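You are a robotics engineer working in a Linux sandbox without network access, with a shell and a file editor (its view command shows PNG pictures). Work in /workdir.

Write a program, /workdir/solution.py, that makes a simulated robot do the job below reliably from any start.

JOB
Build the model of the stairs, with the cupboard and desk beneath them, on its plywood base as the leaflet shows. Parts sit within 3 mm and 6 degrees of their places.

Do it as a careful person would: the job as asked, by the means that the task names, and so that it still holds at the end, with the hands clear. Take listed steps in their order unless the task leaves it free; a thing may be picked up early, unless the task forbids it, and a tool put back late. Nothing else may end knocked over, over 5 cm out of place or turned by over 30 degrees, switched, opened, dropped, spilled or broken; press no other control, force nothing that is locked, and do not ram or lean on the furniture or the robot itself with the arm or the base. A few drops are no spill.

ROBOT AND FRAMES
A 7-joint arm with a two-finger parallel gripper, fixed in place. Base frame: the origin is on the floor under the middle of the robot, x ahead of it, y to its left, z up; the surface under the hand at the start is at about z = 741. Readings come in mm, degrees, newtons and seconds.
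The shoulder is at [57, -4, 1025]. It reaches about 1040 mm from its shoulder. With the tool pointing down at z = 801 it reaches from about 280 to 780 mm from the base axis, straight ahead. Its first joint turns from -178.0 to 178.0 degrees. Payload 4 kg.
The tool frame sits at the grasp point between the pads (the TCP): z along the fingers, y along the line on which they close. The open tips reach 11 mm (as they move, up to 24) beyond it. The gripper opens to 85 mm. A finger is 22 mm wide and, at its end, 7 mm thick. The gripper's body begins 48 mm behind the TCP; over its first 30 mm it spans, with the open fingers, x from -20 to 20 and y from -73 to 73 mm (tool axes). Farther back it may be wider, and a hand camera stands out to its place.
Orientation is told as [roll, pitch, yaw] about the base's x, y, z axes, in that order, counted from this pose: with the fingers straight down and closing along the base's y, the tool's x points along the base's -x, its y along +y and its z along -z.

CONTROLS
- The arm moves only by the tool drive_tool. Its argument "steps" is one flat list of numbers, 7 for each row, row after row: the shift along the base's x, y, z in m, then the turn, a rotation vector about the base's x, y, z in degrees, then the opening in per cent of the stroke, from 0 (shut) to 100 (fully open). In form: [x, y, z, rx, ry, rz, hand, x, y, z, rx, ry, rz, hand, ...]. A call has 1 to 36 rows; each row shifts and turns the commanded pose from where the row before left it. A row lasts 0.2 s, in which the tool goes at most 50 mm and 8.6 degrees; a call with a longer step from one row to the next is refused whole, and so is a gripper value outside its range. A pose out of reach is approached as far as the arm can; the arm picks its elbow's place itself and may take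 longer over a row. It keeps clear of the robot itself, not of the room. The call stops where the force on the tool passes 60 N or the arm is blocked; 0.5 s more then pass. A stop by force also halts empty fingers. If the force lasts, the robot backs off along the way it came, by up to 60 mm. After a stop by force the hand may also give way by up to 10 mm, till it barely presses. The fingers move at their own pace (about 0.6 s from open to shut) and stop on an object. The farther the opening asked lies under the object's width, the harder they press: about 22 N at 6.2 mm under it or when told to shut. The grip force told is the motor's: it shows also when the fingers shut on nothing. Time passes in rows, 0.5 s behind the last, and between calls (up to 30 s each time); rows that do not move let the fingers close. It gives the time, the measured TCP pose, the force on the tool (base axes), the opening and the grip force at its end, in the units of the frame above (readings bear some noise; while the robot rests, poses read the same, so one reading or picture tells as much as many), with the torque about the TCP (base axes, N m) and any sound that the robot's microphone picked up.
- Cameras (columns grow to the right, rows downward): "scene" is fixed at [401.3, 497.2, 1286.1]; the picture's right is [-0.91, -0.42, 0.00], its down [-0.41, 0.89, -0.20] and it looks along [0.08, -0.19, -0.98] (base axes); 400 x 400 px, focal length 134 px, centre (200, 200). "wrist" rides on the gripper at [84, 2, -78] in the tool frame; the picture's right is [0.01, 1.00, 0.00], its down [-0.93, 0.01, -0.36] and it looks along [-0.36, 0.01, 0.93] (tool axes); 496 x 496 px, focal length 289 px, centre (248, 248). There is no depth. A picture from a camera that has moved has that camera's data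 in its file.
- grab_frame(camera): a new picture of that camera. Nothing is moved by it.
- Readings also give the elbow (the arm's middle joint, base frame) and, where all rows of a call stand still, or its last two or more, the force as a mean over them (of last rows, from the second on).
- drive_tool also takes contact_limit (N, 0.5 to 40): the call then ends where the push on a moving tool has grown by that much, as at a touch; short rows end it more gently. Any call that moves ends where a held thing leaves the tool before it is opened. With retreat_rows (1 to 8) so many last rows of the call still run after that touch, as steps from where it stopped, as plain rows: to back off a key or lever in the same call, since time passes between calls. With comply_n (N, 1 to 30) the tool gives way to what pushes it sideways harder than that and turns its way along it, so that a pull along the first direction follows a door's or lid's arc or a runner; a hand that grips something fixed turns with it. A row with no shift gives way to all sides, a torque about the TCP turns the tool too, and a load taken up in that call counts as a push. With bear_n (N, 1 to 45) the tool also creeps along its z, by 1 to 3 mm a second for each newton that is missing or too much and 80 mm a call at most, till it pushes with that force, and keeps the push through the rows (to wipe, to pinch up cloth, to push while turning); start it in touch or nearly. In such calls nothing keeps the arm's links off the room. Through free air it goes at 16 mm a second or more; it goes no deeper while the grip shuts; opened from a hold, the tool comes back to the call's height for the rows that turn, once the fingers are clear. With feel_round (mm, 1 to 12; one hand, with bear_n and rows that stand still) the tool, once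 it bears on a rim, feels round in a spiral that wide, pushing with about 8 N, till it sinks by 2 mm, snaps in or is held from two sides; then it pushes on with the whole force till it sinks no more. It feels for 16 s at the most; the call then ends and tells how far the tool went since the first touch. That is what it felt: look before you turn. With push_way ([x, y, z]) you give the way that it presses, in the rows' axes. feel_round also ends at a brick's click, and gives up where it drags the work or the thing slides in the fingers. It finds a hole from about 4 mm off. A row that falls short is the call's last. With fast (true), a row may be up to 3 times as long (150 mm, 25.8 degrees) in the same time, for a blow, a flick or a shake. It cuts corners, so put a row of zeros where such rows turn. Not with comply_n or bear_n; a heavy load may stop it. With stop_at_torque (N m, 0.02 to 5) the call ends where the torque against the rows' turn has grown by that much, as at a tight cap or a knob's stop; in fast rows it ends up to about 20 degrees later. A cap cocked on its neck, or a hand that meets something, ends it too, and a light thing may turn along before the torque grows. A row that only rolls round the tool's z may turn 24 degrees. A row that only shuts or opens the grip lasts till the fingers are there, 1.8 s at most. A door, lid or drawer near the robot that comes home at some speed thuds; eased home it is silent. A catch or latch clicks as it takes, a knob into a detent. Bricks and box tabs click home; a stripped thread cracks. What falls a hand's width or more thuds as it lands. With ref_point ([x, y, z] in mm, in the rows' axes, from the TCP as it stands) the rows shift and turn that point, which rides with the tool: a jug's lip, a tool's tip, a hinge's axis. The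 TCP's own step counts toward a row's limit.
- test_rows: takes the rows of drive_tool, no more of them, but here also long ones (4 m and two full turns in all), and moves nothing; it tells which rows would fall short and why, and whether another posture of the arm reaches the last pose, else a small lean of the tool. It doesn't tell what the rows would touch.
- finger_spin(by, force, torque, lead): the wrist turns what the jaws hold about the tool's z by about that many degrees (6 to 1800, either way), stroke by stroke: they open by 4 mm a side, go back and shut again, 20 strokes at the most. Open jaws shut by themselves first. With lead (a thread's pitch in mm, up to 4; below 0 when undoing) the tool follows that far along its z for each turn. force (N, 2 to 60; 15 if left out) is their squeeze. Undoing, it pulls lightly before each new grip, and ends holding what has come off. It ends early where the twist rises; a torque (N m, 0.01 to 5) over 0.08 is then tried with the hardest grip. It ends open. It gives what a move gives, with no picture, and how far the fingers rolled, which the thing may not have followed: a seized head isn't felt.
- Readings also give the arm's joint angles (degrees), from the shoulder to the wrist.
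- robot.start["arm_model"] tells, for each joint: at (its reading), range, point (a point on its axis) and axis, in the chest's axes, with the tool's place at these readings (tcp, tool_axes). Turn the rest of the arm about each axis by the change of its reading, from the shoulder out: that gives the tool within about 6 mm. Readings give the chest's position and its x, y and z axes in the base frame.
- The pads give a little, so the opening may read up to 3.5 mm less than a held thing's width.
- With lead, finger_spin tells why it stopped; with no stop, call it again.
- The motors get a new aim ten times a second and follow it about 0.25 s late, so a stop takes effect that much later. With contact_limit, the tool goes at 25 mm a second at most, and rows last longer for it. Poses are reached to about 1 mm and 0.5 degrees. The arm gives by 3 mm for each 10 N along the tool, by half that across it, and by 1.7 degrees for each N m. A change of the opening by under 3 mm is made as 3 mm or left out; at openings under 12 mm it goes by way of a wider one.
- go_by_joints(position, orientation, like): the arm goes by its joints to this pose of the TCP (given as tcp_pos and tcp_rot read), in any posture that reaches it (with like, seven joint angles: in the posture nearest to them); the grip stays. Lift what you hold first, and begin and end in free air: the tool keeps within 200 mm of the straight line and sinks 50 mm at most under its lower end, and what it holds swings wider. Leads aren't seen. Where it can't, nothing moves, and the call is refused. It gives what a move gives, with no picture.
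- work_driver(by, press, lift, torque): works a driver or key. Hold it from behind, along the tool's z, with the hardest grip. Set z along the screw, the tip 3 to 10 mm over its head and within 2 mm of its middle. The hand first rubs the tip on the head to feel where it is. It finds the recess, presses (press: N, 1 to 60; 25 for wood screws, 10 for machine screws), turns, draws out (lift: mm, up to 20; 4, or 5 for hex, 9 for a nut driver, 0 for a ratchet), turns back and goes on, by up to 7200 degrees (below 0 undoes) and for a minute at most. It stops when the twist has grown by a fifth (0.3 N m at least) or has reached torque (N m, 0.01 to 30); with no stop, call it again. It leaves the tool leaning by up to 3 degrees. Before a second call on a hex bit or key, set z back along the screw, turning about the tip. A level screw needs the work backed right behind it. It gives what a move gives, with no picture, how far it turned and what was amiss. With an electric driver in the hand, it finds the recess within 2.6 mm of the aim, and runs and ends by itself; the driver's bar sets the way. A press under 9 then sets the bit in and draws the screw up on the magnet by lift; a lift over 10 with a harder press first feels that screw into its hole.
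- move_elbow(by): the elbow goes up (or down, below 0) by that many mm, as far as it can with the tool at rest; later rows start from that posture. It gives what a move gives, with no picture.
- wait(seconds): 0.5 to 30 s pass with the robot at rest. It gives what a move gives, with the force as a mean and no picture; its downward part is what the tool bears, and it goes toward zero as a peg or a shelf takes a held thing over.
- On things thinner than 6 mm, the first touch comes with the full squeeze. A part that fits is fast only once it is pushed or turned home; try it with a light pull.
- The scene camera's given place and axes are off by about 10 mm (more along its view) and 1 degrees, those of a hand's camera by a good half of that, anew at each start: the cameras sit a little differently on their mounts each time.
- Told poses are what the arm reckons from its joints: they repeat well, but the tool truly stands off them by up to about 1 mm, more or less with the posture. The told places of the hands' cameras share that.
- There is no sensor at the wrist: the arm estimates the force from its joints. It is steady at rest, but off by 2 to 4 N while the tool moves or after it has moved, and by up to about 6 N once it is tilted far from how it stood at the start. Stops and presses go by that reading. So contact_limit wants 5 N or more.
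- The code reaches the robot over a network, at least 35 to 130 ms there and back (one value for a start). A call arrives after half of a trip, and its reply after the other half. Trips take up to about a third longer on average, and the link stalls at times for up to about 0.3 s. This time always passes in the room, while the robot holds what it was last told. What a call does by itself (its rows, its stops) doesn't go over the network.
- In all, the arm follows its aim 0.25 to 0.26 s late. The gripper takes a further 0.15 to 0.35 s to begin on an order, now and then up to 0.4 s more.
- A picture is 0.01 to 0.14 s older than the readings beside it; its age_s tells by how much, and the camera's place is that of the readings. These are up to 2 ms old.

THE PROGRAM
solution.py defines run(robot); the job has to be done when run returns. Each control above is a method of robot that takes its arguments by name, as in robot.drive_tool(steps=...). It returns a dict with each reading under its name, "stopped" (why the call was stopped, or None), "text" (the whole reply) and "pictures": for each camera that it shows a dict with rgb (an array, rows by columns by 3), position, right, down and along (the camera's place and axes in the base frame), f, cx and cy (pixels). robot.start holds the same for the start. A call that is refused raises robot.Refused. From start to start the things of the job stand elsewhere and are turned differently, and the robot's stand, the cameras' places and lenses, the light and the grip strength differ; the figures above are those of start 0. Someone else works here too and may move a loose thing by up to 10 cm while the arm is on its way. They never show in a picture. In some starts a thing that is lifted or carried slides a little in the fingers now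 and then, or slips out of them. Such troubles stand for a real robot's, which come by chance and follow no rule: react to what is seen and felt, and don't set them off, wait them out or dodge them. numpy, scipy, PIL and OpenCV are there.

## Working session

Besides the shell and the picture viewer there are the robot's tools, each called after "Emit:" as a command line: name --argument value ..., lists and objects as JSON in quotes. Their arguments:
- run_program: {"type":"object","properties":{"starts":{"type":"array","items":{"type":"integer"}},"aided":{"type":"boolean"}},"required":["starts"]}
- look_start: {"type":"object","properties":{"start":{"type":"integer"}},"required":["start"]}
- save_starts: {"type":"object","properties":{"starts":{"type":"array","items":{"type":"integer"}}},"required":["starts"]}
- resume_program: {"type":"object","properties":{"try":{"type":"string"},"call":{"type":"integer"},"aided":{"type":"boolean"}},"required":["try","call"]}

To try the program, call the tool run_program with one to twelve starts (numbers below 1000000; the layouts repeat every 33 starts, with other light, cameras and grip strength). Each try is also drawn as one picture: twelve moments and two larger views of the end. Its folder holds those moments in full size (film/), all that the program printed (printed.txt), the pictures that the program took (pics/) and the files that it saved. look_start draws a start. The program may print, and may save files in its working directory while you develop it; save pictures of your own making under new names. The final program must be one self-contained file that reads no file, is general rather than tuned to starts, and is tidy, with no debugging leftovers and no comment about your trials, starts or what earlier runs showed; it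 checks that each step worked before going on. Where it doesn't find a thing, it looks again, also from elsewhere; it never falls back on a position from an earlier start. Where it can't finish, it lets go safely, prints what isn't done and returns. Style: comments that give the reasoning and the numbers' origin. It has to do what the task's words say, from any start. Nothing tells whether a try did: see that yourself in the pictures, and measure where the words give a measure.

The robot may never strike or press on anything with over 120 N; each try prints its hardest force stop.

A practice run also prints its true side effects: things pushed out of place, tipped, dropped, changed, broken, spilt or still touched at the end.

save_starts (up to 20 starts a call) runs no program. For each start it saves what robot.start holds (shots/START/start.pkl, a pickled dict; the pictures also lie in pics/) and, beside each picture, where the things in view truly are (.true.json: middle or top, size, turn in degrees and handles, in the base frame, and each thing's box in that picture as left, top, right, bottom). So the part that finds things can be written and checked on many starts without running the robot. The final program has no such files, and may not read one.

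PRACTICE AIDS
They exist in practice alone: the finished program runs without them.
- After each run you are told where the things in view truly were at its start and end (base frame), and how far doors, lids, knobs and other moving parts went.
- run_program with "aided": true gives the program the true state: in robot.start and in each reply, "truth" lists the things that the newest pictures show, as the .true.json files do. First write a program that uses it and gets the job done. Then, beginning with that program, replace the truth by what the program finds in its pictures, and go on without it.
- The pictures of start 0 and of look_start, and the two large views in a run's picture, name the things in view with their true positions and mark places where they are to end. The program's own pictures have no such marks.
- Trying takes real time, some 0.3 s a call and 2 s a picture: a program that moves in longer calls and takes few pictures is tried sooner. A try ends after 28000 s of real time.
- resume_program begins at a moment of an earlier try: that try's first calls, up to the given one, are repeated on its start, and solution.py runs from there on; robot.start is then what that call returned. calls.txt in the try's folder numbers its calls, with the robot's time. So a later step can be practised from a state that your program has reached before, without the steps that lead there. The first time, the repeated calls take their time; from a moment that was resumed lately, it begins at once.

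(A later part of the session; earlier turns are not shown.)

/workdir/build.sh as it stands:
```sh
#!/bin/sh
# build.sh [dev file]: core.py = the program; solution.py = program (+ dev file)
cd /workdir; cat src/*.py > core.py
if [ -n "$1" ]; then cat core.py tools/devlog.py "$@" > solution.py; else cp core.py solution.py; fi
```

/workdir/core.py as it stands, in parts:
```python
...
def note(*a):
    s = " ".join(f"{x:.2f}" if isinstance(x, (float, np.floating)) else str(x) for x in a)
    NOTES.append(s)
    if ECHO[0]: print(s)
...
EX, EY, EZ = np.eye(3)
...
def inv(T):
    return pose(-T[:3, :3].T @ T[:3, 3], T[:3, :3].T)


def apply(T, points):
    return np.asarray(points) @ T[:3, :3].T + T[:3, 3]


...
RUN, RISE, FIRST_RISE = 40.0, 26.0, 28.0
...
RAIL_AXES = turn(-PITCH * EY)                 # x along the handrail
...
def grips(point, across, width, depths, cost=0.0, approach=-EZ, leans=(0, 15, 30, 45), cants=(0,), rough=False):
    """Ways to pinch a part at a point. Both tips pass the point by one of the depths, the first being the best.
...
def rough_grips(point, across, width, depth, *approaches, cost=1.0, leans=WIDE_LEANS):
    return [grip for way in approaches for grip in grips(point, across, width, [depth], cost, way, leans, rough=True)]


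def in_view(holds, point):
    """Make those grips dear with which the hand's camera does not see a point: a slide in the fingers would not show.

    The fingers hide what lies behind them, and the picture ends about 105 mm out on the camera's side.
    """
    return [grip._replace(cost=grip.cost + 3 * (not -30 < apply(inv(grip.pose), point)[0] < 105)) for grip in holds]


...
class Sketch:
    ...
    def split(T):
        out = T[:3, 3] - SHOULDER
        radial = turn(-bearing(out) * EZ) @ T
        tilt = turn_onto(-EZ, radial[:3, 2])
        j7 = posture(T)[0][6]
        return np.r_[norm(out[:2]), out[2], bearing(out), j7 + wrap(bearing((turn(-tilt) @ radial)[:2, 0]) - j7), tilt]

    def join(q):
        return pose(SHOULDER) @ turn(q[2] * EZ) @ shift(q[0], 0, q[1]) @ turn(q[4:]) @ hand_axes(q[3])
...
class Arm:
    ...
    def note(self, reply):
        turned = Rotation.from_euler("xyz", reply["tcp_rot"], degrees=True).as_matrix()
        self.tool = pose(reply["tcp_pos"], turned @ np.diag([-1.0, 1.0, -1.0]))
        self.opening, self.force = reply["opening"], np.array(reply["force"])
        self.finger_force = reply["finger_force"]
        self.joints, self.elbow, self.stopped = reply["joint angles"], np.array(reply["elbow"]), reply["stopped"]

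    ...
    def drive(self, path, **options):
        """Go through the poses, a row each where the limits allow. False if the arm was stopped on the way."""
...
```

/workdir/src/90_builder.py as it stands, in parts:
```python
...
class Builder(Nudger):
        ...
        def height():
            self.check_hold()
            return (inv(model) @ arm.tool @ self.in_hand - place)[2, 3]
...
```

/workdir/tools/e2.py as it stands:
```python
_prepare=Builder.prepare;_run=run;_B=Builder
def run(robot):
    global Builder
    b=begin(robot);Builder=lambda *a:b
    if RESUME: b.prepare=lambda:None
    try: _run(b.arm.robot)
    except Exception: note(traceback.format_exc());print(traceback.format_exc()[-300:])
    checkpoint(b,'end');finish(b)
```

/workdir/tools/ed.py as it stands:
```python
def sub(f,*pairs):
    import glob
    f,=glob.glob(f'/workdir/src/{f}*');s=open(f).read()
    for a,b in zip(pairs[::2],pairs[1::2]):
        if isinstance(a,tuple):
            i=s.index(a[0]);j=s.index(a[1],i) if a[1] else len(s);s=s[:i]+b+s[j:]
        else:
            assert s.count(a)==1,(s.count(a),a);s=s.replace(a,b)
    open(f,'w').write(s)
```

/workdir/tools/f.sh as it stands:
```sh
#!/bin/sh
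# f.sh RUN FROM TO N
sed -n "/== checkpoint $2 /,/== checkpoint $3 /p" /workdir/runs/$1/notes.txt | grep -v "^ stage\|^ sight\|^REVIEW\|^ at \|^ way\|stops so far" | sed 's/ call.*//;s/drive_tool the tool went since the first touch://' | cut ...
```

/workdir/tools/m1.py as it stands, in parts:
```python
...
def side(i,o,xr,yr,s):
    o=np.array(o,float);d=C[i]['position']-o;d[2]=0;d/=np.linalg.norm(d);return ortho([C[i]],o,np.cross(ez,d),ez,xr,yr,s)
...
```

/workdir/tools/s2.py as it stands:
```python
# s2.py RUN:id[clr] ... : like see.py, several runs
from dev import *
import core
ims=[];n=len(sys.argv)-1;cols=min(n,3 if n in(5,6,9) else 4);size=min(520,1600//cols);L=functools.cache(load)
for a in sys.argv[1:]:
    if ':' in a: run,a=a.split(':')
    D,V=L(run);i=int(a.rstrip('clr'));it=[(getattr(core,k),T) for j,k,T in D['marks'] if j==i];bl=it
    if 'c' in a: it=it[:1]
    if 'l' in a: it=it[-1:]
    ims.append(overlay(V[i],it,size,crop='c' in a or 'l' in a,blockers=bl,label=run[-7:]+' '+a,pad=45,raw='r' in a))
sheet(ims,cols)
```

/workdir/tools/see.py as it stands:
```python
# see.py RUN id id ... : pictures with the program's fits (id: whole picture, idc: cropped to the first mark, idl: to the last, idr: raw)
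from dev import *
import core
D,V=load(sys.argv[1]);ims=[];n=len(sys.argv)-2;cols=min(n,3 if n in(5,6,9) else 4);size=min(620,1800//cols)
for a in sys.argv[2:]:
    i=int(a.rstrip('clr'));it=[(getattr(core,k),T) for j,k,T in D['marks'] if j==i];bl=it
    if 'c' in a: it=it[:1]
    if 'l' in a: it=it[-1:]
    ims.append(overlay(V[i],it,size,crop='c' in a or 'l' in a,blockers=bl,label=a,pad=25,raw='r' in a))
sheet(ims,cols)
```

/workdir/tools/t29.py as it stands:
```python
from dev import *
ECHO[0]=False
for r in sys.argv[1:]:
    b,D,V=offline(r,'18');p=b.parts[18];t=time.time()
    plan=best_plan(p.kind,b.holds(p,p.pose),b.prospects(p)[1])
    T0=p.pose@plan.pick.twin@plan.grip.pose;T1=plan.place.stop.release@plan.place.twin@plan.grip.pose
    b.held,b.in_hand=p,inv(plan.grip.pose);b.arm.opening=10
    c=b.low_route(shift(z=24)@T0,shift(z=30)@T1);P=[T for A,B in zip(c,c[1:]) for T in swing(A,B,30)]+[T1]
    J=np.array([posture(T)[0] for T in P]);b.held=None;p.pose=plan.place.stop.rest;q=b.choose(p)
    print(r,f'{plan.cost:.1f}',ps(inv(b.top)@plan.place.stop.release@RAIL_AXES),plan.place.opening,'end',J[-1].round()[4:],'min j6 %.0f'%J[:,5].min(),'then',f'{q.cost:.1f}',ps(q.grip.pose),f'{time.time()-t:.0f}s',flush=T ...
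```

```bash
cd /workdir && tools/f.sh 029_start69 18 19 60 | grep -v "hunt\|remeas\|shut" | cut -c1-125; tools/f.sh 029_start73 10 12 30 | grep -v "hunt\|remeas\|held\|hover"| cut -c1-125; python3 tools/s2.py 029_start69:138 139 141 143
```

```text
== checkpoint 18
stopover 7.59 (301.0 -10.0 -1.2 | -37.8 27.2 -19.5)
pick handrail 7.59 0.00 1.25 6.34 26 16 (0.0 -17.9 0.0 | 90.0 33.0 180.0)
 held 134 0.54 77 (-0.0 -0.3 0.2 | -0.0 -0.2 0.0) 10.10 
 held 135 0.52 75 (-0.1 -0.1 0.2 | -0.0 0.2 0.0) 10.10 
 down (-0.6 0.5 0.0 | -0.3 0.1 0.2) [ 0.6 -3.   3.3] True J [ -46.  110.  -84.  128.  -29.  -57. -142.] [ 329.  -291.9  886. 
pick handrail 2.20 0.00 1.48 0.73 28 28 (0.0 0.0 13.9 | 180.0 0.0 180.0)
  [475] go_by_joints  [17, 12, 0, 83, 0, 84, 0]
  [481] move_elbow  [-1, 64, -11, 56, -16, 80, 129]
 held 138 0.70 82 (-0.2 -0.3 -0.0 | -0.0 -0.0 -0.0) 12.00 
 held 139 0.67 79 (0.1 -0.8 0.2 | -0.3 -2.4 0.2) 12.00 
 hover (0.2 0.6 15.0 | 0.2 -0.6 0.0) [0.6 2.1 4.1]
 held 140 0.66 80 (0.2 -0.0 0.1 | 0.0 -2.3 0.0) 12.00 
 hover (0.8 0.7 14.5 | 0.3 -0.4 0.1) [-0.2  1.4  3.9]
 down (0.4 0.5 14.6 | 0.1 -0.2 0.1) [-0.5  2.4  0.5] True
  [494]  [0.7, -0.4, 0.0] [46, 30, -4, 81, -2, 67, 79]
 felt (0.5 0.7 14.6 | 0.4 0.1 -1.2) [0.3 2.  5.3] False
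 held 141 0.69 79 (0.1 0.1 0.1 | 0.1 -2.7 -0.0) 12.00 
 hover (0.6 1.0 14.3 | 0.2 -0.4 -0.1) [1.9 0.2 5.2]
 down (0.8 0.9 14.4 | 0.4 -0.3 -0.0) [0.9 1.1 1.1] True
  [499]  [1.5, -0.2, 0.0] [42, 30, -7, 81, -3, 67, 81]
 felt (1.3 2.3 14.3 | 0.2 -0.0 -0.9) [1.5 0.3 5.8] False
 held 142 0.65 80 (0.1 -0.0 0.0 | 0.1 -2.5 -0.0) 12.00 
 hover (0.8 0.8 14.3 | 0.3 -0.5 0.1) [0.9 1.  1.9]
 down (1.1 1.3 14.1 | 0.5 -0.4 0.1) [ 0.1  1.4 -1.2] True
  [504]  [1.0, 0.0, 0.0] [39, 30, -11, 82, -4, 66, 82]
 felt (0.9 1.7 14.3 | 0.5 -0.1 -0.4) [0.8 1.3 6.3] False
TROUBLE the handrail does not go in
== checkpoint 18t2
 held 143 0.70 79 (-2.3 0.3 2.3 | 0.2 -0.5 -0.1) 12.00 
 down (1.0 0.6 -1.6 | 0.1 -0.2 0.1) [-0.9  2.   0.3] True J [ -4.  72. -16.  50. -19.  86. 131.] [ 459.2  -32.9 1154.1]
pick handrail 2.70 0.00 1.72 0.98 28 28 (0.0 0.0 13.9 | 180.0 0.0 180.0)
 held 156 0.72 82 (-0.1 -0.4 -0.0 | -0.0 0.3 -0.1) 12.00 
 held 157 0.65 81 (0.1 -0.5 0.2 | -0.2 -0.0 0.1) 12.00 
 hover (-0.1 0.7 13.4 | 0.0 -0.1 0.0) [1.2 1.5 0.9]
 held 158 0.68 82 (0.0 -0.4 0.1 | -0.1 0.0 0.0) 12.00 
 hover (0.0 0.0 12.9 | -0.1 -0.0 0.1) [0.2 1.2 0.2]
 down (0.1 0.1 0.4 | -0.2 -0.0 0.1) [1.3 1.2 2.1] True
INSPECT handrail 0.60 (0.0 0.1 -0.0 | 0.0 0.2 -0.0) 
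== checkpoint 19
== checkpoint 10
pick tread 4.20 2.25 1.13 0.82 59 59 (0.0 5.9 24.4 | 180.0 15.0 90.0)
TROUBLE there is no room for the hand where it has to go
== checkpoint 10t1
pick tread 4.51 2.18 1.67 0.66 59 59 (0.0 17.0 22.3 | 180.0 0.0 90.0)
  [302] move_elbow  [34, 55, -13, 70, 14, 56, 78]
 shut 42.80 (-0.5 -0.2 -1.0 | -0.1 0.2 -0.1) [-1.4 -0.3  0.8] 24.30 38.47
 down (-0.1 0.3 0.0 | -0.0 0.1 -0.1) [-1.2  0.3  1.2] True
INSPECT tread 0.81 (0.3 0.0 -0.6 | -0.4 -0.2 -0.2) TRUE [1.5 0.3 1.1] foot 1.1 tilt 0
== checkpoint 11
pick tread 11.87 6.19 4.78 0.91 49 59 (-2.3 -41.9 23.6 | 173.8 -14.9 91.6)
 shut 49.20 (-1.6 -0.2 -5.6 | -0.3 0.1 -0.0) [-3.1  0.7 -0.4] 0.00 49.00
TROUBLE the fingers did not close on the tread
== checkpoint 11t1
pick tread 11.14 6.19 3.79 1.16 49 59 (-2.3 -41.9 23.6 | 173.8 -14.9 91.6)
  [354] move_elbow  [28, 41, -17, 90, 7, 62, -24]
```

View /workdir/v/a.png

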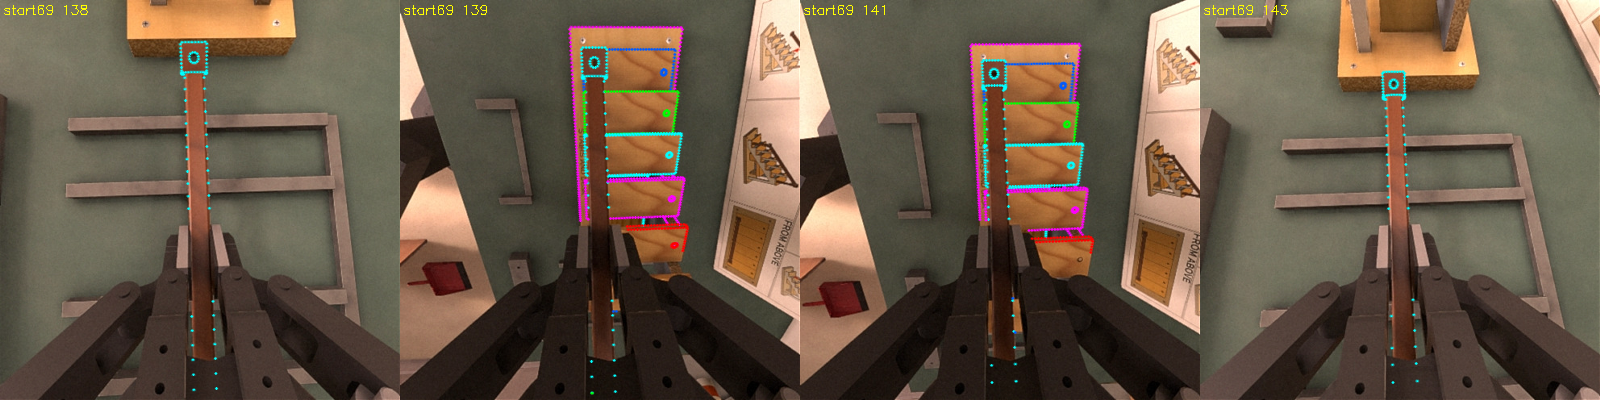

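```bash
cd /workdir && python3 - <<'E'
import glob,re,itertools
rows=[]
for f in sorted(glob.glob('runs/02[1489]_*/notes.txt')):
    L=open(f).read().split('\n');k='';n=9
    for i,l in enumerate(L):
        if l.startswith('pick'): k=re.match(r'pick ([a-z ]+)',l)[1].strip();n=0
        if l.startswith(' held'):
            n+=1;v=[float(x) for x in re.search(r'\((.*?)\)',l)[1].replace('|','').split()]
            if n<=3 and (max(map(abs,v[:3]))>2 or max(map(abs,v[3:]))>1.8): rows.append((k,n,v))
for k,g in itertools.groupby(sorted(rows),key=lambda r:r[0]): print(k,' '.join(f'{n}:({v[0]:.0f},{v[2]:.0f}|{v[4]:.0f})' for _,n,v in g))
E
```

```text
baluster 1:(-1,3|0) 2:(-0,2|-0) 2:(1,0|2) 3:(-1,3|0) 3:(-0,1|-1)
cupboard 2:(-1,4|-2) 2:(-0,5|-4) 2:(-0,2|0) 2:(0,3|-3)
desk leg 1:(0,1|-2) 1:(0,0|-3) 1:(1,1|-2) 2:(-2,3|0) 2:(-1,2|-0) 2:(-1,8|-0) 2:(-1,-1|2) 2:(-1,2|-1) 2:(-0,2|0) 2:(-0,-0|0) 3:(-2,0|3)
desk lid 1:(-2,-0|-0) 1:(-1,2|-1) 1:(-0,-0|0) 1:(-0,0|2) 1:(0,2|-5) 2:(-0,-0|-0) 2:(-0,-1|-0) 3:(-0,4|-3) 3:(0,-0|-0)
desk well 2:(-2,7|-1) 2:(-1,3|-0) 2:(3,7|6)
handrail 1:(-3,9|-1) 1:(-1,3|-0) 1:(-1,3|-0) 1:(-0,12|0) 1:(0,0|-3) 1:(0,3|-0) 1:(-0,3|-0) 1:(-0,3|0) 1:(0,3|1) 2:(0,0|-2) 2:(3,6|-0) 3:(0,0|-2) 3:(0,3|1) 3:(3,12|-0)
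newel post 2:(0,4|-0) 2:(-0,3|0)
open string 1:(-2,15|0) 1:(-0,1|-2) 1:(0,1|-3) 1:(0,19|-1) 1:(0,1|-5) 1:(1,1|-3) 1:(2,4|-7) 2:(-1,5|1) 2:(0,6|0) 2:(1,5|-0)
tread 1:(0,2|0) 1:(0,2|0) 2:(-2,2|-1) 2:(-1,-2|0) 2:(-1,1|2) 2:(-0,2|-2) 2:(-0,3|0) 2:(-0,2|-3) 2:(-0,3|-0) 2:(0,2|-3) 2:(0,3|-0) 2:(0,3|4) 2:(2,2|-5) 3:(-0,4|1)
wall string 1:(0,12|1) 1:(0,0|-3) 1:(0,3|0) 2:(-0,0|2) 2:(-0,4|-0) 2:(-0,6|-1) 2:(0,4|2) 2:(0,3|-0) 2:(0,7|-0) 3:(-0,-0|2)
```

```bash
cd /workdir/tools && python3 - <<'E'
from ed import sub
sub('90',("            if height() > home:       # slots","                note(\" felt\""),
'''            # Slots leave 0.3 mm a side, which is about as true as the arm lands. A steady push
            # comes before feeling round, for on a pin that has entered, that drags the string along.
            for search in ({}, {"feel_round": 2}):
                if height() > home:
                    arm.drive([arm.aim] * (2 if search else 7), bear_n=part.kind.push, push_way=[0, 0, -1], **search)
                    arm.aim = arm.tool
    ''')
sub('90','note(" felt",','note(" felt" if search else " push",')
sub('25',('def in_view','def post_grips'),'''def in_view(holds, *ends):
    """Make those grips dear with which the hand's camera sees none of a part's ends: a slide would not show.

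    The fingers hide what lies behind them, and the picture ends about 105 mm out on the camera's side.
    """
    return [grip if any(-30 < x < 105 for x, _, _ in apply(inv(grip.pose), ends)) else grip._replace(cost=grip.cost + 3)
            for grip in holds]


''',
('    in_view([grip for s in (0, -22','    entry=10, push=6, camera=(180,)'),
'''    in_view([grip for s in (0, -22, 22, -36, 36, -46) for grip in
             grips(s * RAIL_AXES[:3, 0], EY, 12, [11, 8, 5], abs(s) / 40, leans=(0, 15, 30))], -RAIL_END)
    + in_view([grip for s in (0, -36, 36) for grip in rough_grips(
        s * RAIL_AXES[:3, 0], RAIL_AXES[:3, 2], 10, 7, EY, -EY, cost=abs(s) / 40, leans=(0, 15, 30))], RAIL_END, -RAIL_END),
''')
sub('20','''# x along the handrail
''','''# x along the handrail
RAIL_END = 2.5 * np.array([RUN, 0, RISE])
''')
E
cd .. && ./build.sh tools/e2.py && sed -n '/Slots leave/,/let_go/p' src/90_builder.py | cut -c1-140; cd tools; python3 t29.py 029_start{35,50,52} > /tmp/a.txt &  cd /workdir/tools; python3 t29.py 029_start{72,73,66}; wait; cat /tmp/a.txt; cat res.py
```

```text
            # Slots leave 0.3 mm a side, which is about as true as the arm lands. A steady push
            # comes before feeling round, for on a pin that has entered, that drags the string along.
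            for search in ({}, {"feel_round": 2}):
                if height() > home:
                    arm.drive([arm.aim] * (2 if search else 7), bear_n=part.kind.push, push_way=[0, 0, -1], **search)
                    arm.aim = arm.tool
                    note(" felt" if search else " push", ps(inv(model) @ arm.tool @ self.in_hand @ inv(pose((0, 0, 0), place[:3, :3])) - pos
            if height() < home:
                return self.let_go(plan.place.opening)
029_start72 8.4 (220.0 -180.0 34.8 | -33.0 0.0 -90.0) 26 end [ 77.  59. 101.] min j6 33 then 4.2 (-42.6 0.0 -3.6 | 180.0 30.0 180.0) 18s
029_start73 8.2 (380.0 -180.0 34.8 | -33.0 0.0 90.0) 20 end [ -27.   88. -109.] min j6 32 then 3.9 (-30.2 0.0 -5.7 | 180.0 0.0 180.0) 20s
029_start66 8.9 (380.0 -180.0 34.8 | -33.0 0.0 90.0) 20 end [-27.  94.  68.] min j6 27 then 3.8 (-30.2 0.0 -5.7 | 180.0 0.0 180.0) 15s
029_start35 8.4 (340.0 -180.0 34.8 | -33.0 0.0 90.0) 26 end [ -39.   84. -106.] min j6 46 then 3.8 (-30.2 0.0 -5.7 | 180.0 0.0 180.0) 18s
029_start50 8.4 (300.0 -180.0 34.8 | -33.0 0.0 90.0) 26 end [ -40.   93. -114.] min j6 45 then 3.6 (-30.2 0.0 -5.7 | 180.0 0.0 180.0) 17s
029_start52 8.2 (220.0 -180.0 34.8 | -33.0 -0.0 -90.0) 26 end [ 73.  60. 105.] min j6 35 then 4.2 (-42.6 0.0 -3.6 | 180.0 30.0 180.0) 15s
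# res.py RUN CHECKPOINT : append the saved state to solution.py, print the call number
import sys,pickle,base64
c=pickle.load(open(f'/workdir/runs/{sys.argv[1]}/log.pkl','rb'))['check'][sys.argv[2]]
open('/workdir/solution.py','a').write(f"\nRESUME={base64.b64encode(pickle.dumps(c))!r}\n");print('call',c['call'])
```

```bash
cd /workdir && ls && ls runs | tail -20 && cat build.sh && wc -l src/*.py && df -h . | tail -1 && free -m
```

```text
build.sh
core.py
data
pics
runs
shots
solution.py
src
start0
tools
v
028_start44
028_start45
028_start46
028_start47
028_start48
028_start49
028_start50
028_start51
029_start35
029_start46
029_start50
029_start52
029_start66
029_start67
029_start68
029_start69
029_start70
029_start71
029_start72
029_start73
#!/bin/sh
# build.sh [dev file]: core.py = the program; solution.py = program (+ dev file)
cd /workdir; cat src/*.py > core.py
if [ -n "$1" ]; then cat core.py tools/devlog.py "$@" > solution.py; else cp core.py solution.py; fi
    18 src/05_dev.py
   262 src/10_geometry.py
   130 src/20_models.py
   169 src/25_plan.py
   209 src/30_vision.py
   203 src/40_search.py
   162 src/50_arm.py
   309 src/60_bench.py
   260 src/70_finder.py
   292 src/80_hands.py
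   156 src/85_nudge.py
   260 src/90_builder.py
  2430 total
/dev/vda        252G  2.9G   79G   4% /
               total        used        free      shared  buff/cache   available
Mem:            3984         353        3476          13         381        3630
Swap:              0           0           0
```

```bash
cd /workdir && cat tools/res.py tools/e2.py tools/sm.py tools/f.sh; cat src/05_dev.py
```

```text
# res.py RUN CHECKPOINT : append the saved state to solution.py, print the call number
import sys,pickle,base64
c=pickle.load(open(f'/workdir/runs/{sys.argv[1]}/log.pkl','rb'))['check'][sys.argv[2]]
open('/workdir/solution.py','a').write(f"\nRESUME={base64.b64encode(pickle.dumps(c))!r}\n");print('call',c['call'])
_prepare=Builder.prepare;_run=run;_B=Builder
def run(robot):
    global Builder
    b=begin(robot);Builder=lambda *a:b
    if RESUME: b.prepare=lambda:None
    try: _run(b.arm.robot)
    except Exception: note(traceback.format_exc());print(traceback.format_exc()[-300:])
    checkpoint(b,'end');finish(b)
# sm.py RUN... : one line a part: tries, troubles
import sys,glob,re
for a in sys.argv[1:]:
  for d in sorted(glob.glob(f'/workdir/runs/{a}*')):
    try: L=open(d+'/notes.txt').read().split('\n')
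    except OSError: continue
    f=[float(re.search(r' (-?\d\.\d\d) ',l)[1]) for l in L if l.startswith('found')][:19];nx=[float(re.search(r' (-?\d\.\d\d) ',l)[1]) for l in L if l.startswith('   next')]
    out=f"{d.split('/')[-1]} found {len(f)} min {min(f,default=0)} false {max(nx,default=0)} |";rv=[]
    for l in L:
        if l.startswith('== check'): out+=f" {l.split()[2]}:"+(l.split()[-1] if 'end' in l else '')
        elif l.startswith(' down'): out+='.'
        elif l.startswith('stopover'): out+='R'
        elif l.startswith('FORCED'): out+='F'
        elif l.startswith('SECOND'): out+='2'
        elif l.startswith(' doubt'): out+='?'
        elif l.startswith(' felt'): out+='f'
        elif l.startswith('slide'): out+='S'
        elif l.startswith(' NOT ARR'): out+='N'
        elif l.startswith('STRAIGHTEN'): out+='T'
        elif l.startswith(' held'):
            v=[float(x) for x in re.search(r'\((.*?)\)',l)[1].replace('|','').split()]
            if sum(x*x for x in v)>6: out+=f"~{l.split()[1]}"
        elif l.startswith('TROUBLE'): out+='['+' '.join(l.split()[-4:])+']'
        elif l.startswith('REVIEW'):
            v=[float(x) for x in re.search(r'\((.*?)\)',l)[1].replace('|','').split()];rv.append((float(re.search(r' (\d\.\d\d) ',l)[1]),sum(x*x for x in v[:3])**.5,sum(x*x for x in v[3:])**.5))
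        elif 'Error' in l or 'Trouble:' in l or 'REFUSED' in l: out+=' !!'+l[-70:]
    if rv: out+=' review sup %.2f off %.1f rot %.1f'%(min(r[0] for r in rv),max(r[1] for r in rv),max(r[2] for r in rv))
    print(re.sub(r' \d+:\.(?= )','',out).replace('out of the fingers','drop'))
#!/bin/sh
# f.sh RUN FROM TO N
sed -n "/== checkpoint $2 /,/== checkpoint $3 /p" /workdir/runs/$1/notes.txt | grep -v "^ stage\|^ sight\|^REVIEW\|^ at \|^ way\|stops so far" | sed 's/ call.*//;s/drive_tool the tool went since the first touch://' | cut -c1-135 | head -$4
NOTES = []
def note(*a):
    s = " ".join(f"{x:.2f}" if isinstance(x, (float, np.floating)) else str(x) for x in a)
    NOTES.append(s)
    if ECHO[0]: print(s)
ECHO = [False]
import warnings; warnings.simplefilter("ignore")
def ps(T): return "(" + " ".join(f"{x:.1f}" for x in T[:3,3]) + " | " + " ".join(f"{x:.1f}" for x in Rotation.from_matrix(T[:3,:3]).as_euler('xyz',degrees=True)) + ")"
MARKS = []
def mark(view, shape, T):
    MARKS.append((getattr(view, "id", -1), next(k for k, v in globals().items() if v is shape), T))
def against(view, part, T):
    c = apply(T, part.shape.centre)
    near = [t for t in getattr(view, "truth", None) or [] if t["name"].split()[-1] in part.kind.name or part.kind.name in t["name"]]
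    if not near: return ""
    t = min(near, key=lambda t: norm(t["centre"] - c))
    return f"TRUE {np.round(t['centre'] - c, 1)} foot {t['foot_top_z'][0] - apply(T, part.shape.corners)[:, 2].min():.1f} tilt {t.get('tilt')}"
def checkpoint(*a): pass
```

```bash
cd /workdir && cat src/80_hands.py
```

```text
# ----------------------------------------------------------------------------
# Taking parts.
# ----------------------------------------------------------------------------

Access = collections.namedtuple("Access", "cost twin opening stop", defaults=[None] * 3)
Plan = collections.namedtuple("Plan", "cost grip pick place")
Stop = collections.namedtuple("Stop", "cost release rest put")
NO_ACCESS = Access(np.inf)


def best_plan(kind, picks, places):
    """The grip that best serves both for taking a part and for putting it down, or None."""
    best = Plan(np.inf, None, None, None)
    for k, grip in enumerate(kind.grips):
        if grip.cost + 1 < best.cost and grip.cost + picks(k).cost < best.cost:
            best = min(best, Plan(grip.cost + picks(k).cost + places(k).cost, grip, picks(k), places(k)),
                       key=lambda plan: plan.cost)
    return best if best.grip else None


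class Picker(Finder):

    def access(self, room, T, kind, grip, sides=()):
        """The best way for the hand to hold a part at pose T by a grip, and to come or go with open fingers."""
        options = []
        for k, twin in enumerate(kind.twins):
            tool = T @ twin @ grip.pose
            # The tips may skim the mat: the arm gives way by a millimetre for 2 N.
            if norm(wrist_of(tool)) > LONGEST or room.height(apply(tool, finger_cloud(grip.width))) < -1.2:
                continue
            spare = min(slack(tool), slack(shift(z=kind.entry + 22) @ tool), slack(tool @ shift(z=-35)))
            if spare > 0:
                off_side = min((abs(wrap(bearing(tool[:2, 0]) - self.heading(s))) for s in sides), default=0)
                j5, _, j7 = np.abs(posture(tool)[0][4:])
                awkward = angle_between(tool[:3, 2], -EZ) / 60 + ramp(j5, 80, 120) + j7 / 300 + ramp(spare, 20, 0)
                reversed_ = k > 0 and kind.shape.flat_sided
                options.append((awkward + off_side / 60 + 1.2 * reversed_ + self.tries[id(grip)] ** 2 / 4, twin, tool))
        best = NO_ACCESS
        for cost, twin, tool in sorted(options, key=lambda option: option[0]):
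            way = [tool @ shift(z=-back) for back in (0, 12, 24, 40)]
            if cost < best.cost and room.gap(apply(tool, finger_cloud(grip.width))) > 0.2 and all(
                    room.arm_gap(U) > 0 for U in way[::3]):
                for play in (8, 5, 3):
                    opening = grip.width + 2 * play
                    gap = min(play, *(room.gap(apply(U, finger_cloud(opening))) for U in way))
                    if room.height(apply(tool, finger_cloud(opening))) > -1.5 and gap > 0.5:
                        best = min(best, Access(cost + 4 / (gap + 0.5), twin, opening), key=lambda a: a.cost)
        return best

    def holds(self, part, T, room=None, sides=()):
        """The access to a part at pose T, as a function of the grip's number."""
        room = room or self.room([part])
        return functools.cache(lambda k: self.access(room, T, part.kind, part.kind.grips[k], sides))

    def final_holds(self, part):
        holds = self.holds(part, self.base @ part.place @ part.release, sides=part.kind.camera)
        return lambda k: NO_ACCESS if part.kind.grips[k].rough else holds(k)

    def grip_cost(self, part, T, onward, room=None):
        """How hard it would be to pick a part up at pose T by a grip that gets it further."""
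        plan = best_plan(part.kind, self.holds(part, T, room), onward)
        return plan.cost if plan else np.inf

    def remeasure(self, part, views):
        """Refine a resting part's pose. The newest view alone has to bear it out: the part may have been moved."""
        kind, shape, blockers = part.kind, part.shape, self.blockers([part])

        def scored(start):
            T = fit(shape, start, views, [4, 4, len(views), 1, 1, 4], blockers=blockers).pose
            return fit(shape, T, views[-1:], [0.3] * 6, blockers=blockers, reaches=(1.5,)).support, T
        score, T = scored(part.pose)
        note(" remeasure", views[-1].id, score, ps(inv(self.base) @ T))
        mark(views[-1], shape, T)
        if len(views) == 1:
            starts = [T] + [pose(d * way) @ part.pose for d in (7, 14) for way in circle(0, 0, 0, 1, 8)
                            if score < 0.8 * kind.clear]
            starts += [start @ kind.decoy for start in starts if kind.decoy is not None]
            better, U = max(map(scored, starts), key=lambda s: s[0])
            if better > max(score + 0.05, 0.65 * kind.clear):
                note(" better", better, ps(inv(self.base) @ U))
                part.pose = U
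                raise Replan(f"the {kind.name} lies a little otherwise than it seemed to")
        if score < self.least_support(part):
            raise Trouble(f"the {kind.name} is not where it was")
        part.pose = T

    def pick(self, part, plan):
        arm, grip, self.handled = self.arm, plan.grip, part
        part.pose = part.pose @ plan.pick.twin
        self.tries[id(grip)] += 1
        note("pick", part.kind.name, plan.cost, grip.cost, plan.pick.cost, plan.place.cost, plan.pick.opening, plan.place.opening, ps(grip.pose))

        # The camera on its way in cannot tell depth from a shift along the pads; a look from the side can.
        tool = part.pose @ grip.pose
        side = bearing(tool[:2, 0]) - np.copysign(80, posture(tool)[0][6])
        views = [self.look_at(apply(part.pose, part.shape.centre), 130 + part.shape.radius, side, 35, part)]
        self.remeasure(part, views)
        overlap = tip_reach(grip.width) - apply(inv(grip.pose), part.shape.cloud)[:, 2].min()
        back = shift(z=-min(overlap, 25) - 12)
        arm.set_grip(plan.pick.opening)
        self.travel(part.pose @ grip.pose @ back)
        views.append(arm.view())
        self.remeasure(part, views)

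        tool = part.pose @ grip.pose
        arrived = arm.drive([tool @ back] + straight(tool @ back, tool, 5), contact_limit=8)
        note(" at", ps(inv(tool) @ arm.tool), arm.force)
        if arrived or norm((arm.tool - tool)[:3, 3]) < 2:
            arm.pinch(grip.width)
            if arm.finger_force < 12:         # it has turned to a narrower way across
                arm.pinch(arm.opening)
        note(" shut", arm.opening, ps(inv(tool) @ arm.tool), arm.force, arm.finger_force, arm.grip)
        if not max(grip.width - 4.5, arm.grip + 1.5) < arm.opening < grip.width + 2.5:
            self.withdraw(plan.pick.opening)
            raise Trouble(f"the fingers did not close on the {part.kind.name}")
        self.held, self.taken = part, (part.pose, plan.pick.opening)
        self.in_hand = self.gripped = inv(grip.pose)

    def carry(self, T):
        """Lift the part that has just been gripped, see that it has come along, and bring it to pose T."""
        arm, gripped, lifted = self.arm, self.gripped, shift(z=24) @ self.arm.aim
        corners = self.low_route(lifted, T @ inv(gripped))
        arm.glide(straight(arm.aim, lifted, 6))
        self.measure_held()
        goal = T @ inv(self.in_hand)
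        self.travel(goal, corners[:-1] + [goal] if corners and self.gripped is gripped else None)

    def withdraw(self, opening):
        """Open the fingers and draw them off the part."""
        arm, (_, across, along) = self.arm, abs(self.arm.aim[2, :3])
        end = arm.aim @ shift(z=-35)
        arm.set_grip(opening)
        # A finger that lies under the part would take it along. So the hand opens on as that finger gains room.
        for _ in range(4 if across > 0.6 else 0):
            arm.drive([arm.aim @ shift(z=-2.5)])
            arm.set_grip(arm.grip + max(5 * along / across, 3.2))
        arm.glide(straight(arm.aim, end, 9))

    def let_go(self, opening):
        arm, part = self.arm, self.held
        part.pose, self.held = arm.tool @ self.in_hand, None
        arm.drive([pose(arm.tool[:3, 3], arm.aim[:3, :3])])      # the arm stops pushing before the fingers part
        self.withdraw(opening)

    def set_down(self, T, opening):
        """Lower the held part to a pose till it touches, and let go."""
        arm = self.arm
        self.travel(shift(z=30) @ T @ inv(self.in_hand))
        with contextlib.suppress(Trouble):
            self.measure_held()
        if self.held is not None:
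            tool = T @ inv(self.in_hand)
            arm.drive(straight(shift(z=20) @ tool, shift(z=-6) @ tool, 2), contact_limit=5)
            note(" down", ps(inv(tool) @ arm.tool), arm.force, bool(arm.stopped), "J", np.round(arm.joints), arm.elbow)
            self.let_go(opening)

    def put_back(self):
        """Let go of the held part where it cannot fall: where it was taken, or else on whatever is under it."""
        arm = self.arm
        with contextlib.suppress(Trouble):
            self.set_down(*self.taken)
        if self.held is not None:
            arm.drive(straight(arm.aim, shift(z=self.top[2, 3] - arm.aim[2, 3]) @ arm.aim, 4), contact_limit=6)
            self.let_go(self.taken[1])

    def settled(self, shape, level):
        """How a part comes to rest on mat, racks and base, from a pose on the mat that may cut through them."""
        points = apply(inv(self.base) @ level, np.vstack([shape.cloud, shape.skin, shape.edges[:, 0]]))
        ground = np.full(len(points), -BASE_THICK)
        for bar in (bar for fixed in RACKS + [BASE] for bar in fixed.opaque):
            over = bar.distance(points * (1, 1, 0) + (1 - BASE_THICK) * EZ) < -0.7
            ground[over] = np.maximum(ground[over], bar.corners[:, 2].max())
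        centre = apply(inv(self.base) @ level, shape.balance)
        arms = np.c_[np.ones(len(points)), (points - centre)[:, :2]]
        tips = [(-0.5, 0.5) if shape.flat_sided else (0, 0)] * 2
        lift, dx, dy = linprog([1, 0, 0], -arms, points[:, 2] - ground, bounds=[(None, None)] + tips).x
        return self.base @ shift(z=lift) @ turn(np.degrees([dy, -dx, 0]), centre) @ inv(self.base) @ level

    def clearances(self, things):
        """A function that tells, for places (x, y) in the model frame, how far it is to the things or the bench's edge."""
        corner, cell = np.array([MAT_X[0], MAT_Y[0]]), 3
        bare = np.zeros((np.ptp(MAT_Y) // cell, np.ptp(MAT_X) // cell), np.uint8)
        bare[8:-8, 1:-1] = 1
        for shape, T in things:
            for solid in shape.solids:
                corners = (apply(inv(self.top) @ T, solid.corners)[:, :2] - corner) / cell
                cv2.fillConvexPoly(bare, cv2.convexHull(corners.round().astype(np.int32)), 0)
        distances = cell * cv2.distanceTransform(bare, cv2.DIST_L2, 5)
        return lambda places: sample(distances, (places - corner) / cell)

    def free_spots(self, part, rest, things, count):
        """For each heading, `count` places on the mat clear of the things, for a part lying as in `rest`; the best first.

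        A good one is roomy, within easy reach, off the bench's edge, and on the part's way to the model.
        """
        spots = np.array(list(itertools.product(range(-500, 501, 10), range(-170, 220, 10), [0])))
        places, clearance, found = apply(self.top, spots), self.clearances(things), []
        drawbacks = (norm(places - part.pose[:3, 3]) / 150 + norm(spots) / 300 + 2 * ramp(spots[:, 1], -90, -170)
                     + (norm((places - SHOULDER)[:, :2]) / 100 - 5.2) ** 2)
        for R in (turn(yaw * EZ) for yaw in range(0, 360, 15)):
            free = clearance((spots[:, None] + apply(R @ rest, part.shape.wire[::2, 0]))[..., :2]).min(1)
            cost = drawbacks + 25 / np.maximum(free - 6, 1e-3) + norm(turn_between(part.pose, self.top @ R @ rest)) / 180
            for _ in range(count):
                n = cost.argmin()
                if cost[n] < 25:
                    found.append((cost[n], self.top @ pose(spots[n]) @ R))
                cost[norm(spots - spots[n]) < 90] = np.inf
        return [T for _, T in sorted(found, key=lambda option: option[0])]

    def stopovers(self, part):
        """Places to put a part down for a new grip, the best first: (pose at release, pose at rest)."""
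        kind, shape = part.kind, part.shape
        if kind is RAILS:
            # The bar rights itself from 43 degrees, rolling 5 mm, so the hand need not lie down all the way. Balanced
            # across the emptied post rack it leaves the lower finger most room to let go; the ladder is second best.
            others = Room(self.things([part]), self.top)
            for places, heading in (([(x, -180, 27, 6) for x in (300, 340, 260, 380, 220)], 90),
                                    ([(301, y, 15, 0) for y in (-10, 30, -50)], 0)):
                for roll, skew, (*place, spare), side, sign in itertools.product(
                        (33, 38), (0, 15, -15, 30, -30, 45, -45), places, (0, 180), (-1, 1)):
                    T = self.top @ pose(place) @ turn((heading + side + skew) * EZ)
                    rest = T @ shift(y=5 * sign) @ inv(RAIL_AXES)
                    if others.gap(apply(rest, shape.cloud)) > 12:
                        yield T @ shift(z=1.8 + spare) @ turn(sign * roll * EX) @ inv(RAIL_AXES), rest
        for k, (release, rest) in enumerate(kind.layings):
            for T in self.free_spots(part, rest, self.blockers([part]), 2 if k > 1 else 4):
                yield T @ release, T @ rest
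        for face in kind.faces[1:] if kind in STRINGS else ():      # these may lie across a rack
            for T in self.free_spots(part, face, self.things([part]) + [(POST_RACK, self.base)], 3):
                rest = self.settled(shape, T @ face)
                if all(norm(turn_between(rest, self.settled(shape, pose(off) @ T @ face))) < 2 for off in circle(0, 0, 0, 6, 4)):
                    yield rest, rest

    def prospects(self, part, suits=lambda T: True):
        """How a part that is held by a grip gets to its place: straight, or by way of 1, 2 or 3 stopovers that suit.

        A fallen part may need more than one, for each turns it by a quarter at most.
        """
        room, prospects = self.room([part]), [self.final_holds(part)]
        stops = [Stop(k / 50, release, rest, self.holds(part, release, room))
                 for k, (release, rest) in enumerate(self.stopovers(part))]

        def by_a_stop(onward):
            @functools.cache
            def thence(n):
                cost = self.grip_cost(part, stops[n].rest, onward, room)
                return stops[n].cost + cost if cost < np.inf and suits(stops[n].rest) else np.inf

            @functools.cache
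            def access(k):
                ways = (stop.put(k)._replace(cost=stop.put(k).cost + thence(n), stop=stop)
                        for n, stop in enumerate(stops) if stop.put(k).cost < np.inf and thence(n) < np.inf)
                return min(itertools.islice(ways, 8), key=lambda way: way.cost, default=NO_ACCESS)
            return access
        for _ in range(3):
            prospects.append(by_a_stop(prospects[-1]))
        return prospects

    def any_prospect(self, part):
        prospects = self.prospects(part)
        return lambda k: next((onward(k) for onward in prospects if onward(k).cost < np.inf), NO_ACCESS)

    def regrip(self, part, suits=lambda T: True):
        """Move a part to a pose that suits and that brings it nearer to being fitted. False if there is no way."""
        here = self.holds(part, part.pose)
        for onward in self.prospects(part, suits)[1:]:
            plan = best_plan(part.kind, here, onward)
            if plan:
                release = plan.place.stop.release @ plan.place.twin
                note("stopover", plan.cost, ps(inv(self.base) @ release))
                self.pick(part, plan)
                self.carry(shift(z=30) @ release)
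                self.set_down(release, plan.place.opening)
                part.pose = plan.place.stop.rest
                return True
        return False

    def clear_way(self, part):
        """Set aside one of the one or two loose parts that keep the hand from this one. False if that would not help."""
        def frees(others, T=None):
            """With the first of the others at pose T and the rest gone."""
            obstacles = self.room([part, *others]).obstacles + ([] if T is None else [(others[0].shape, T)])
            return self.grip_cost(part, part.pose, onward, Room(obstacles, self.top)) < np.inf
        onward, loose = self.any_prospect(part), [p for p in self.parts if not p.fitted and p.pose is not None]
        near = [p for p in loose if p is not part and norm((p.pose - part.pose)[:3, 3]) < p.shape.radius + 250]
        for count in (1, 2) if frees(near) else ():
            for others in itertools.permutations(near, count):
                if frees(others) and self.regrip(others[0], functools.partial(frees, others)):
                    return True
        return False
```

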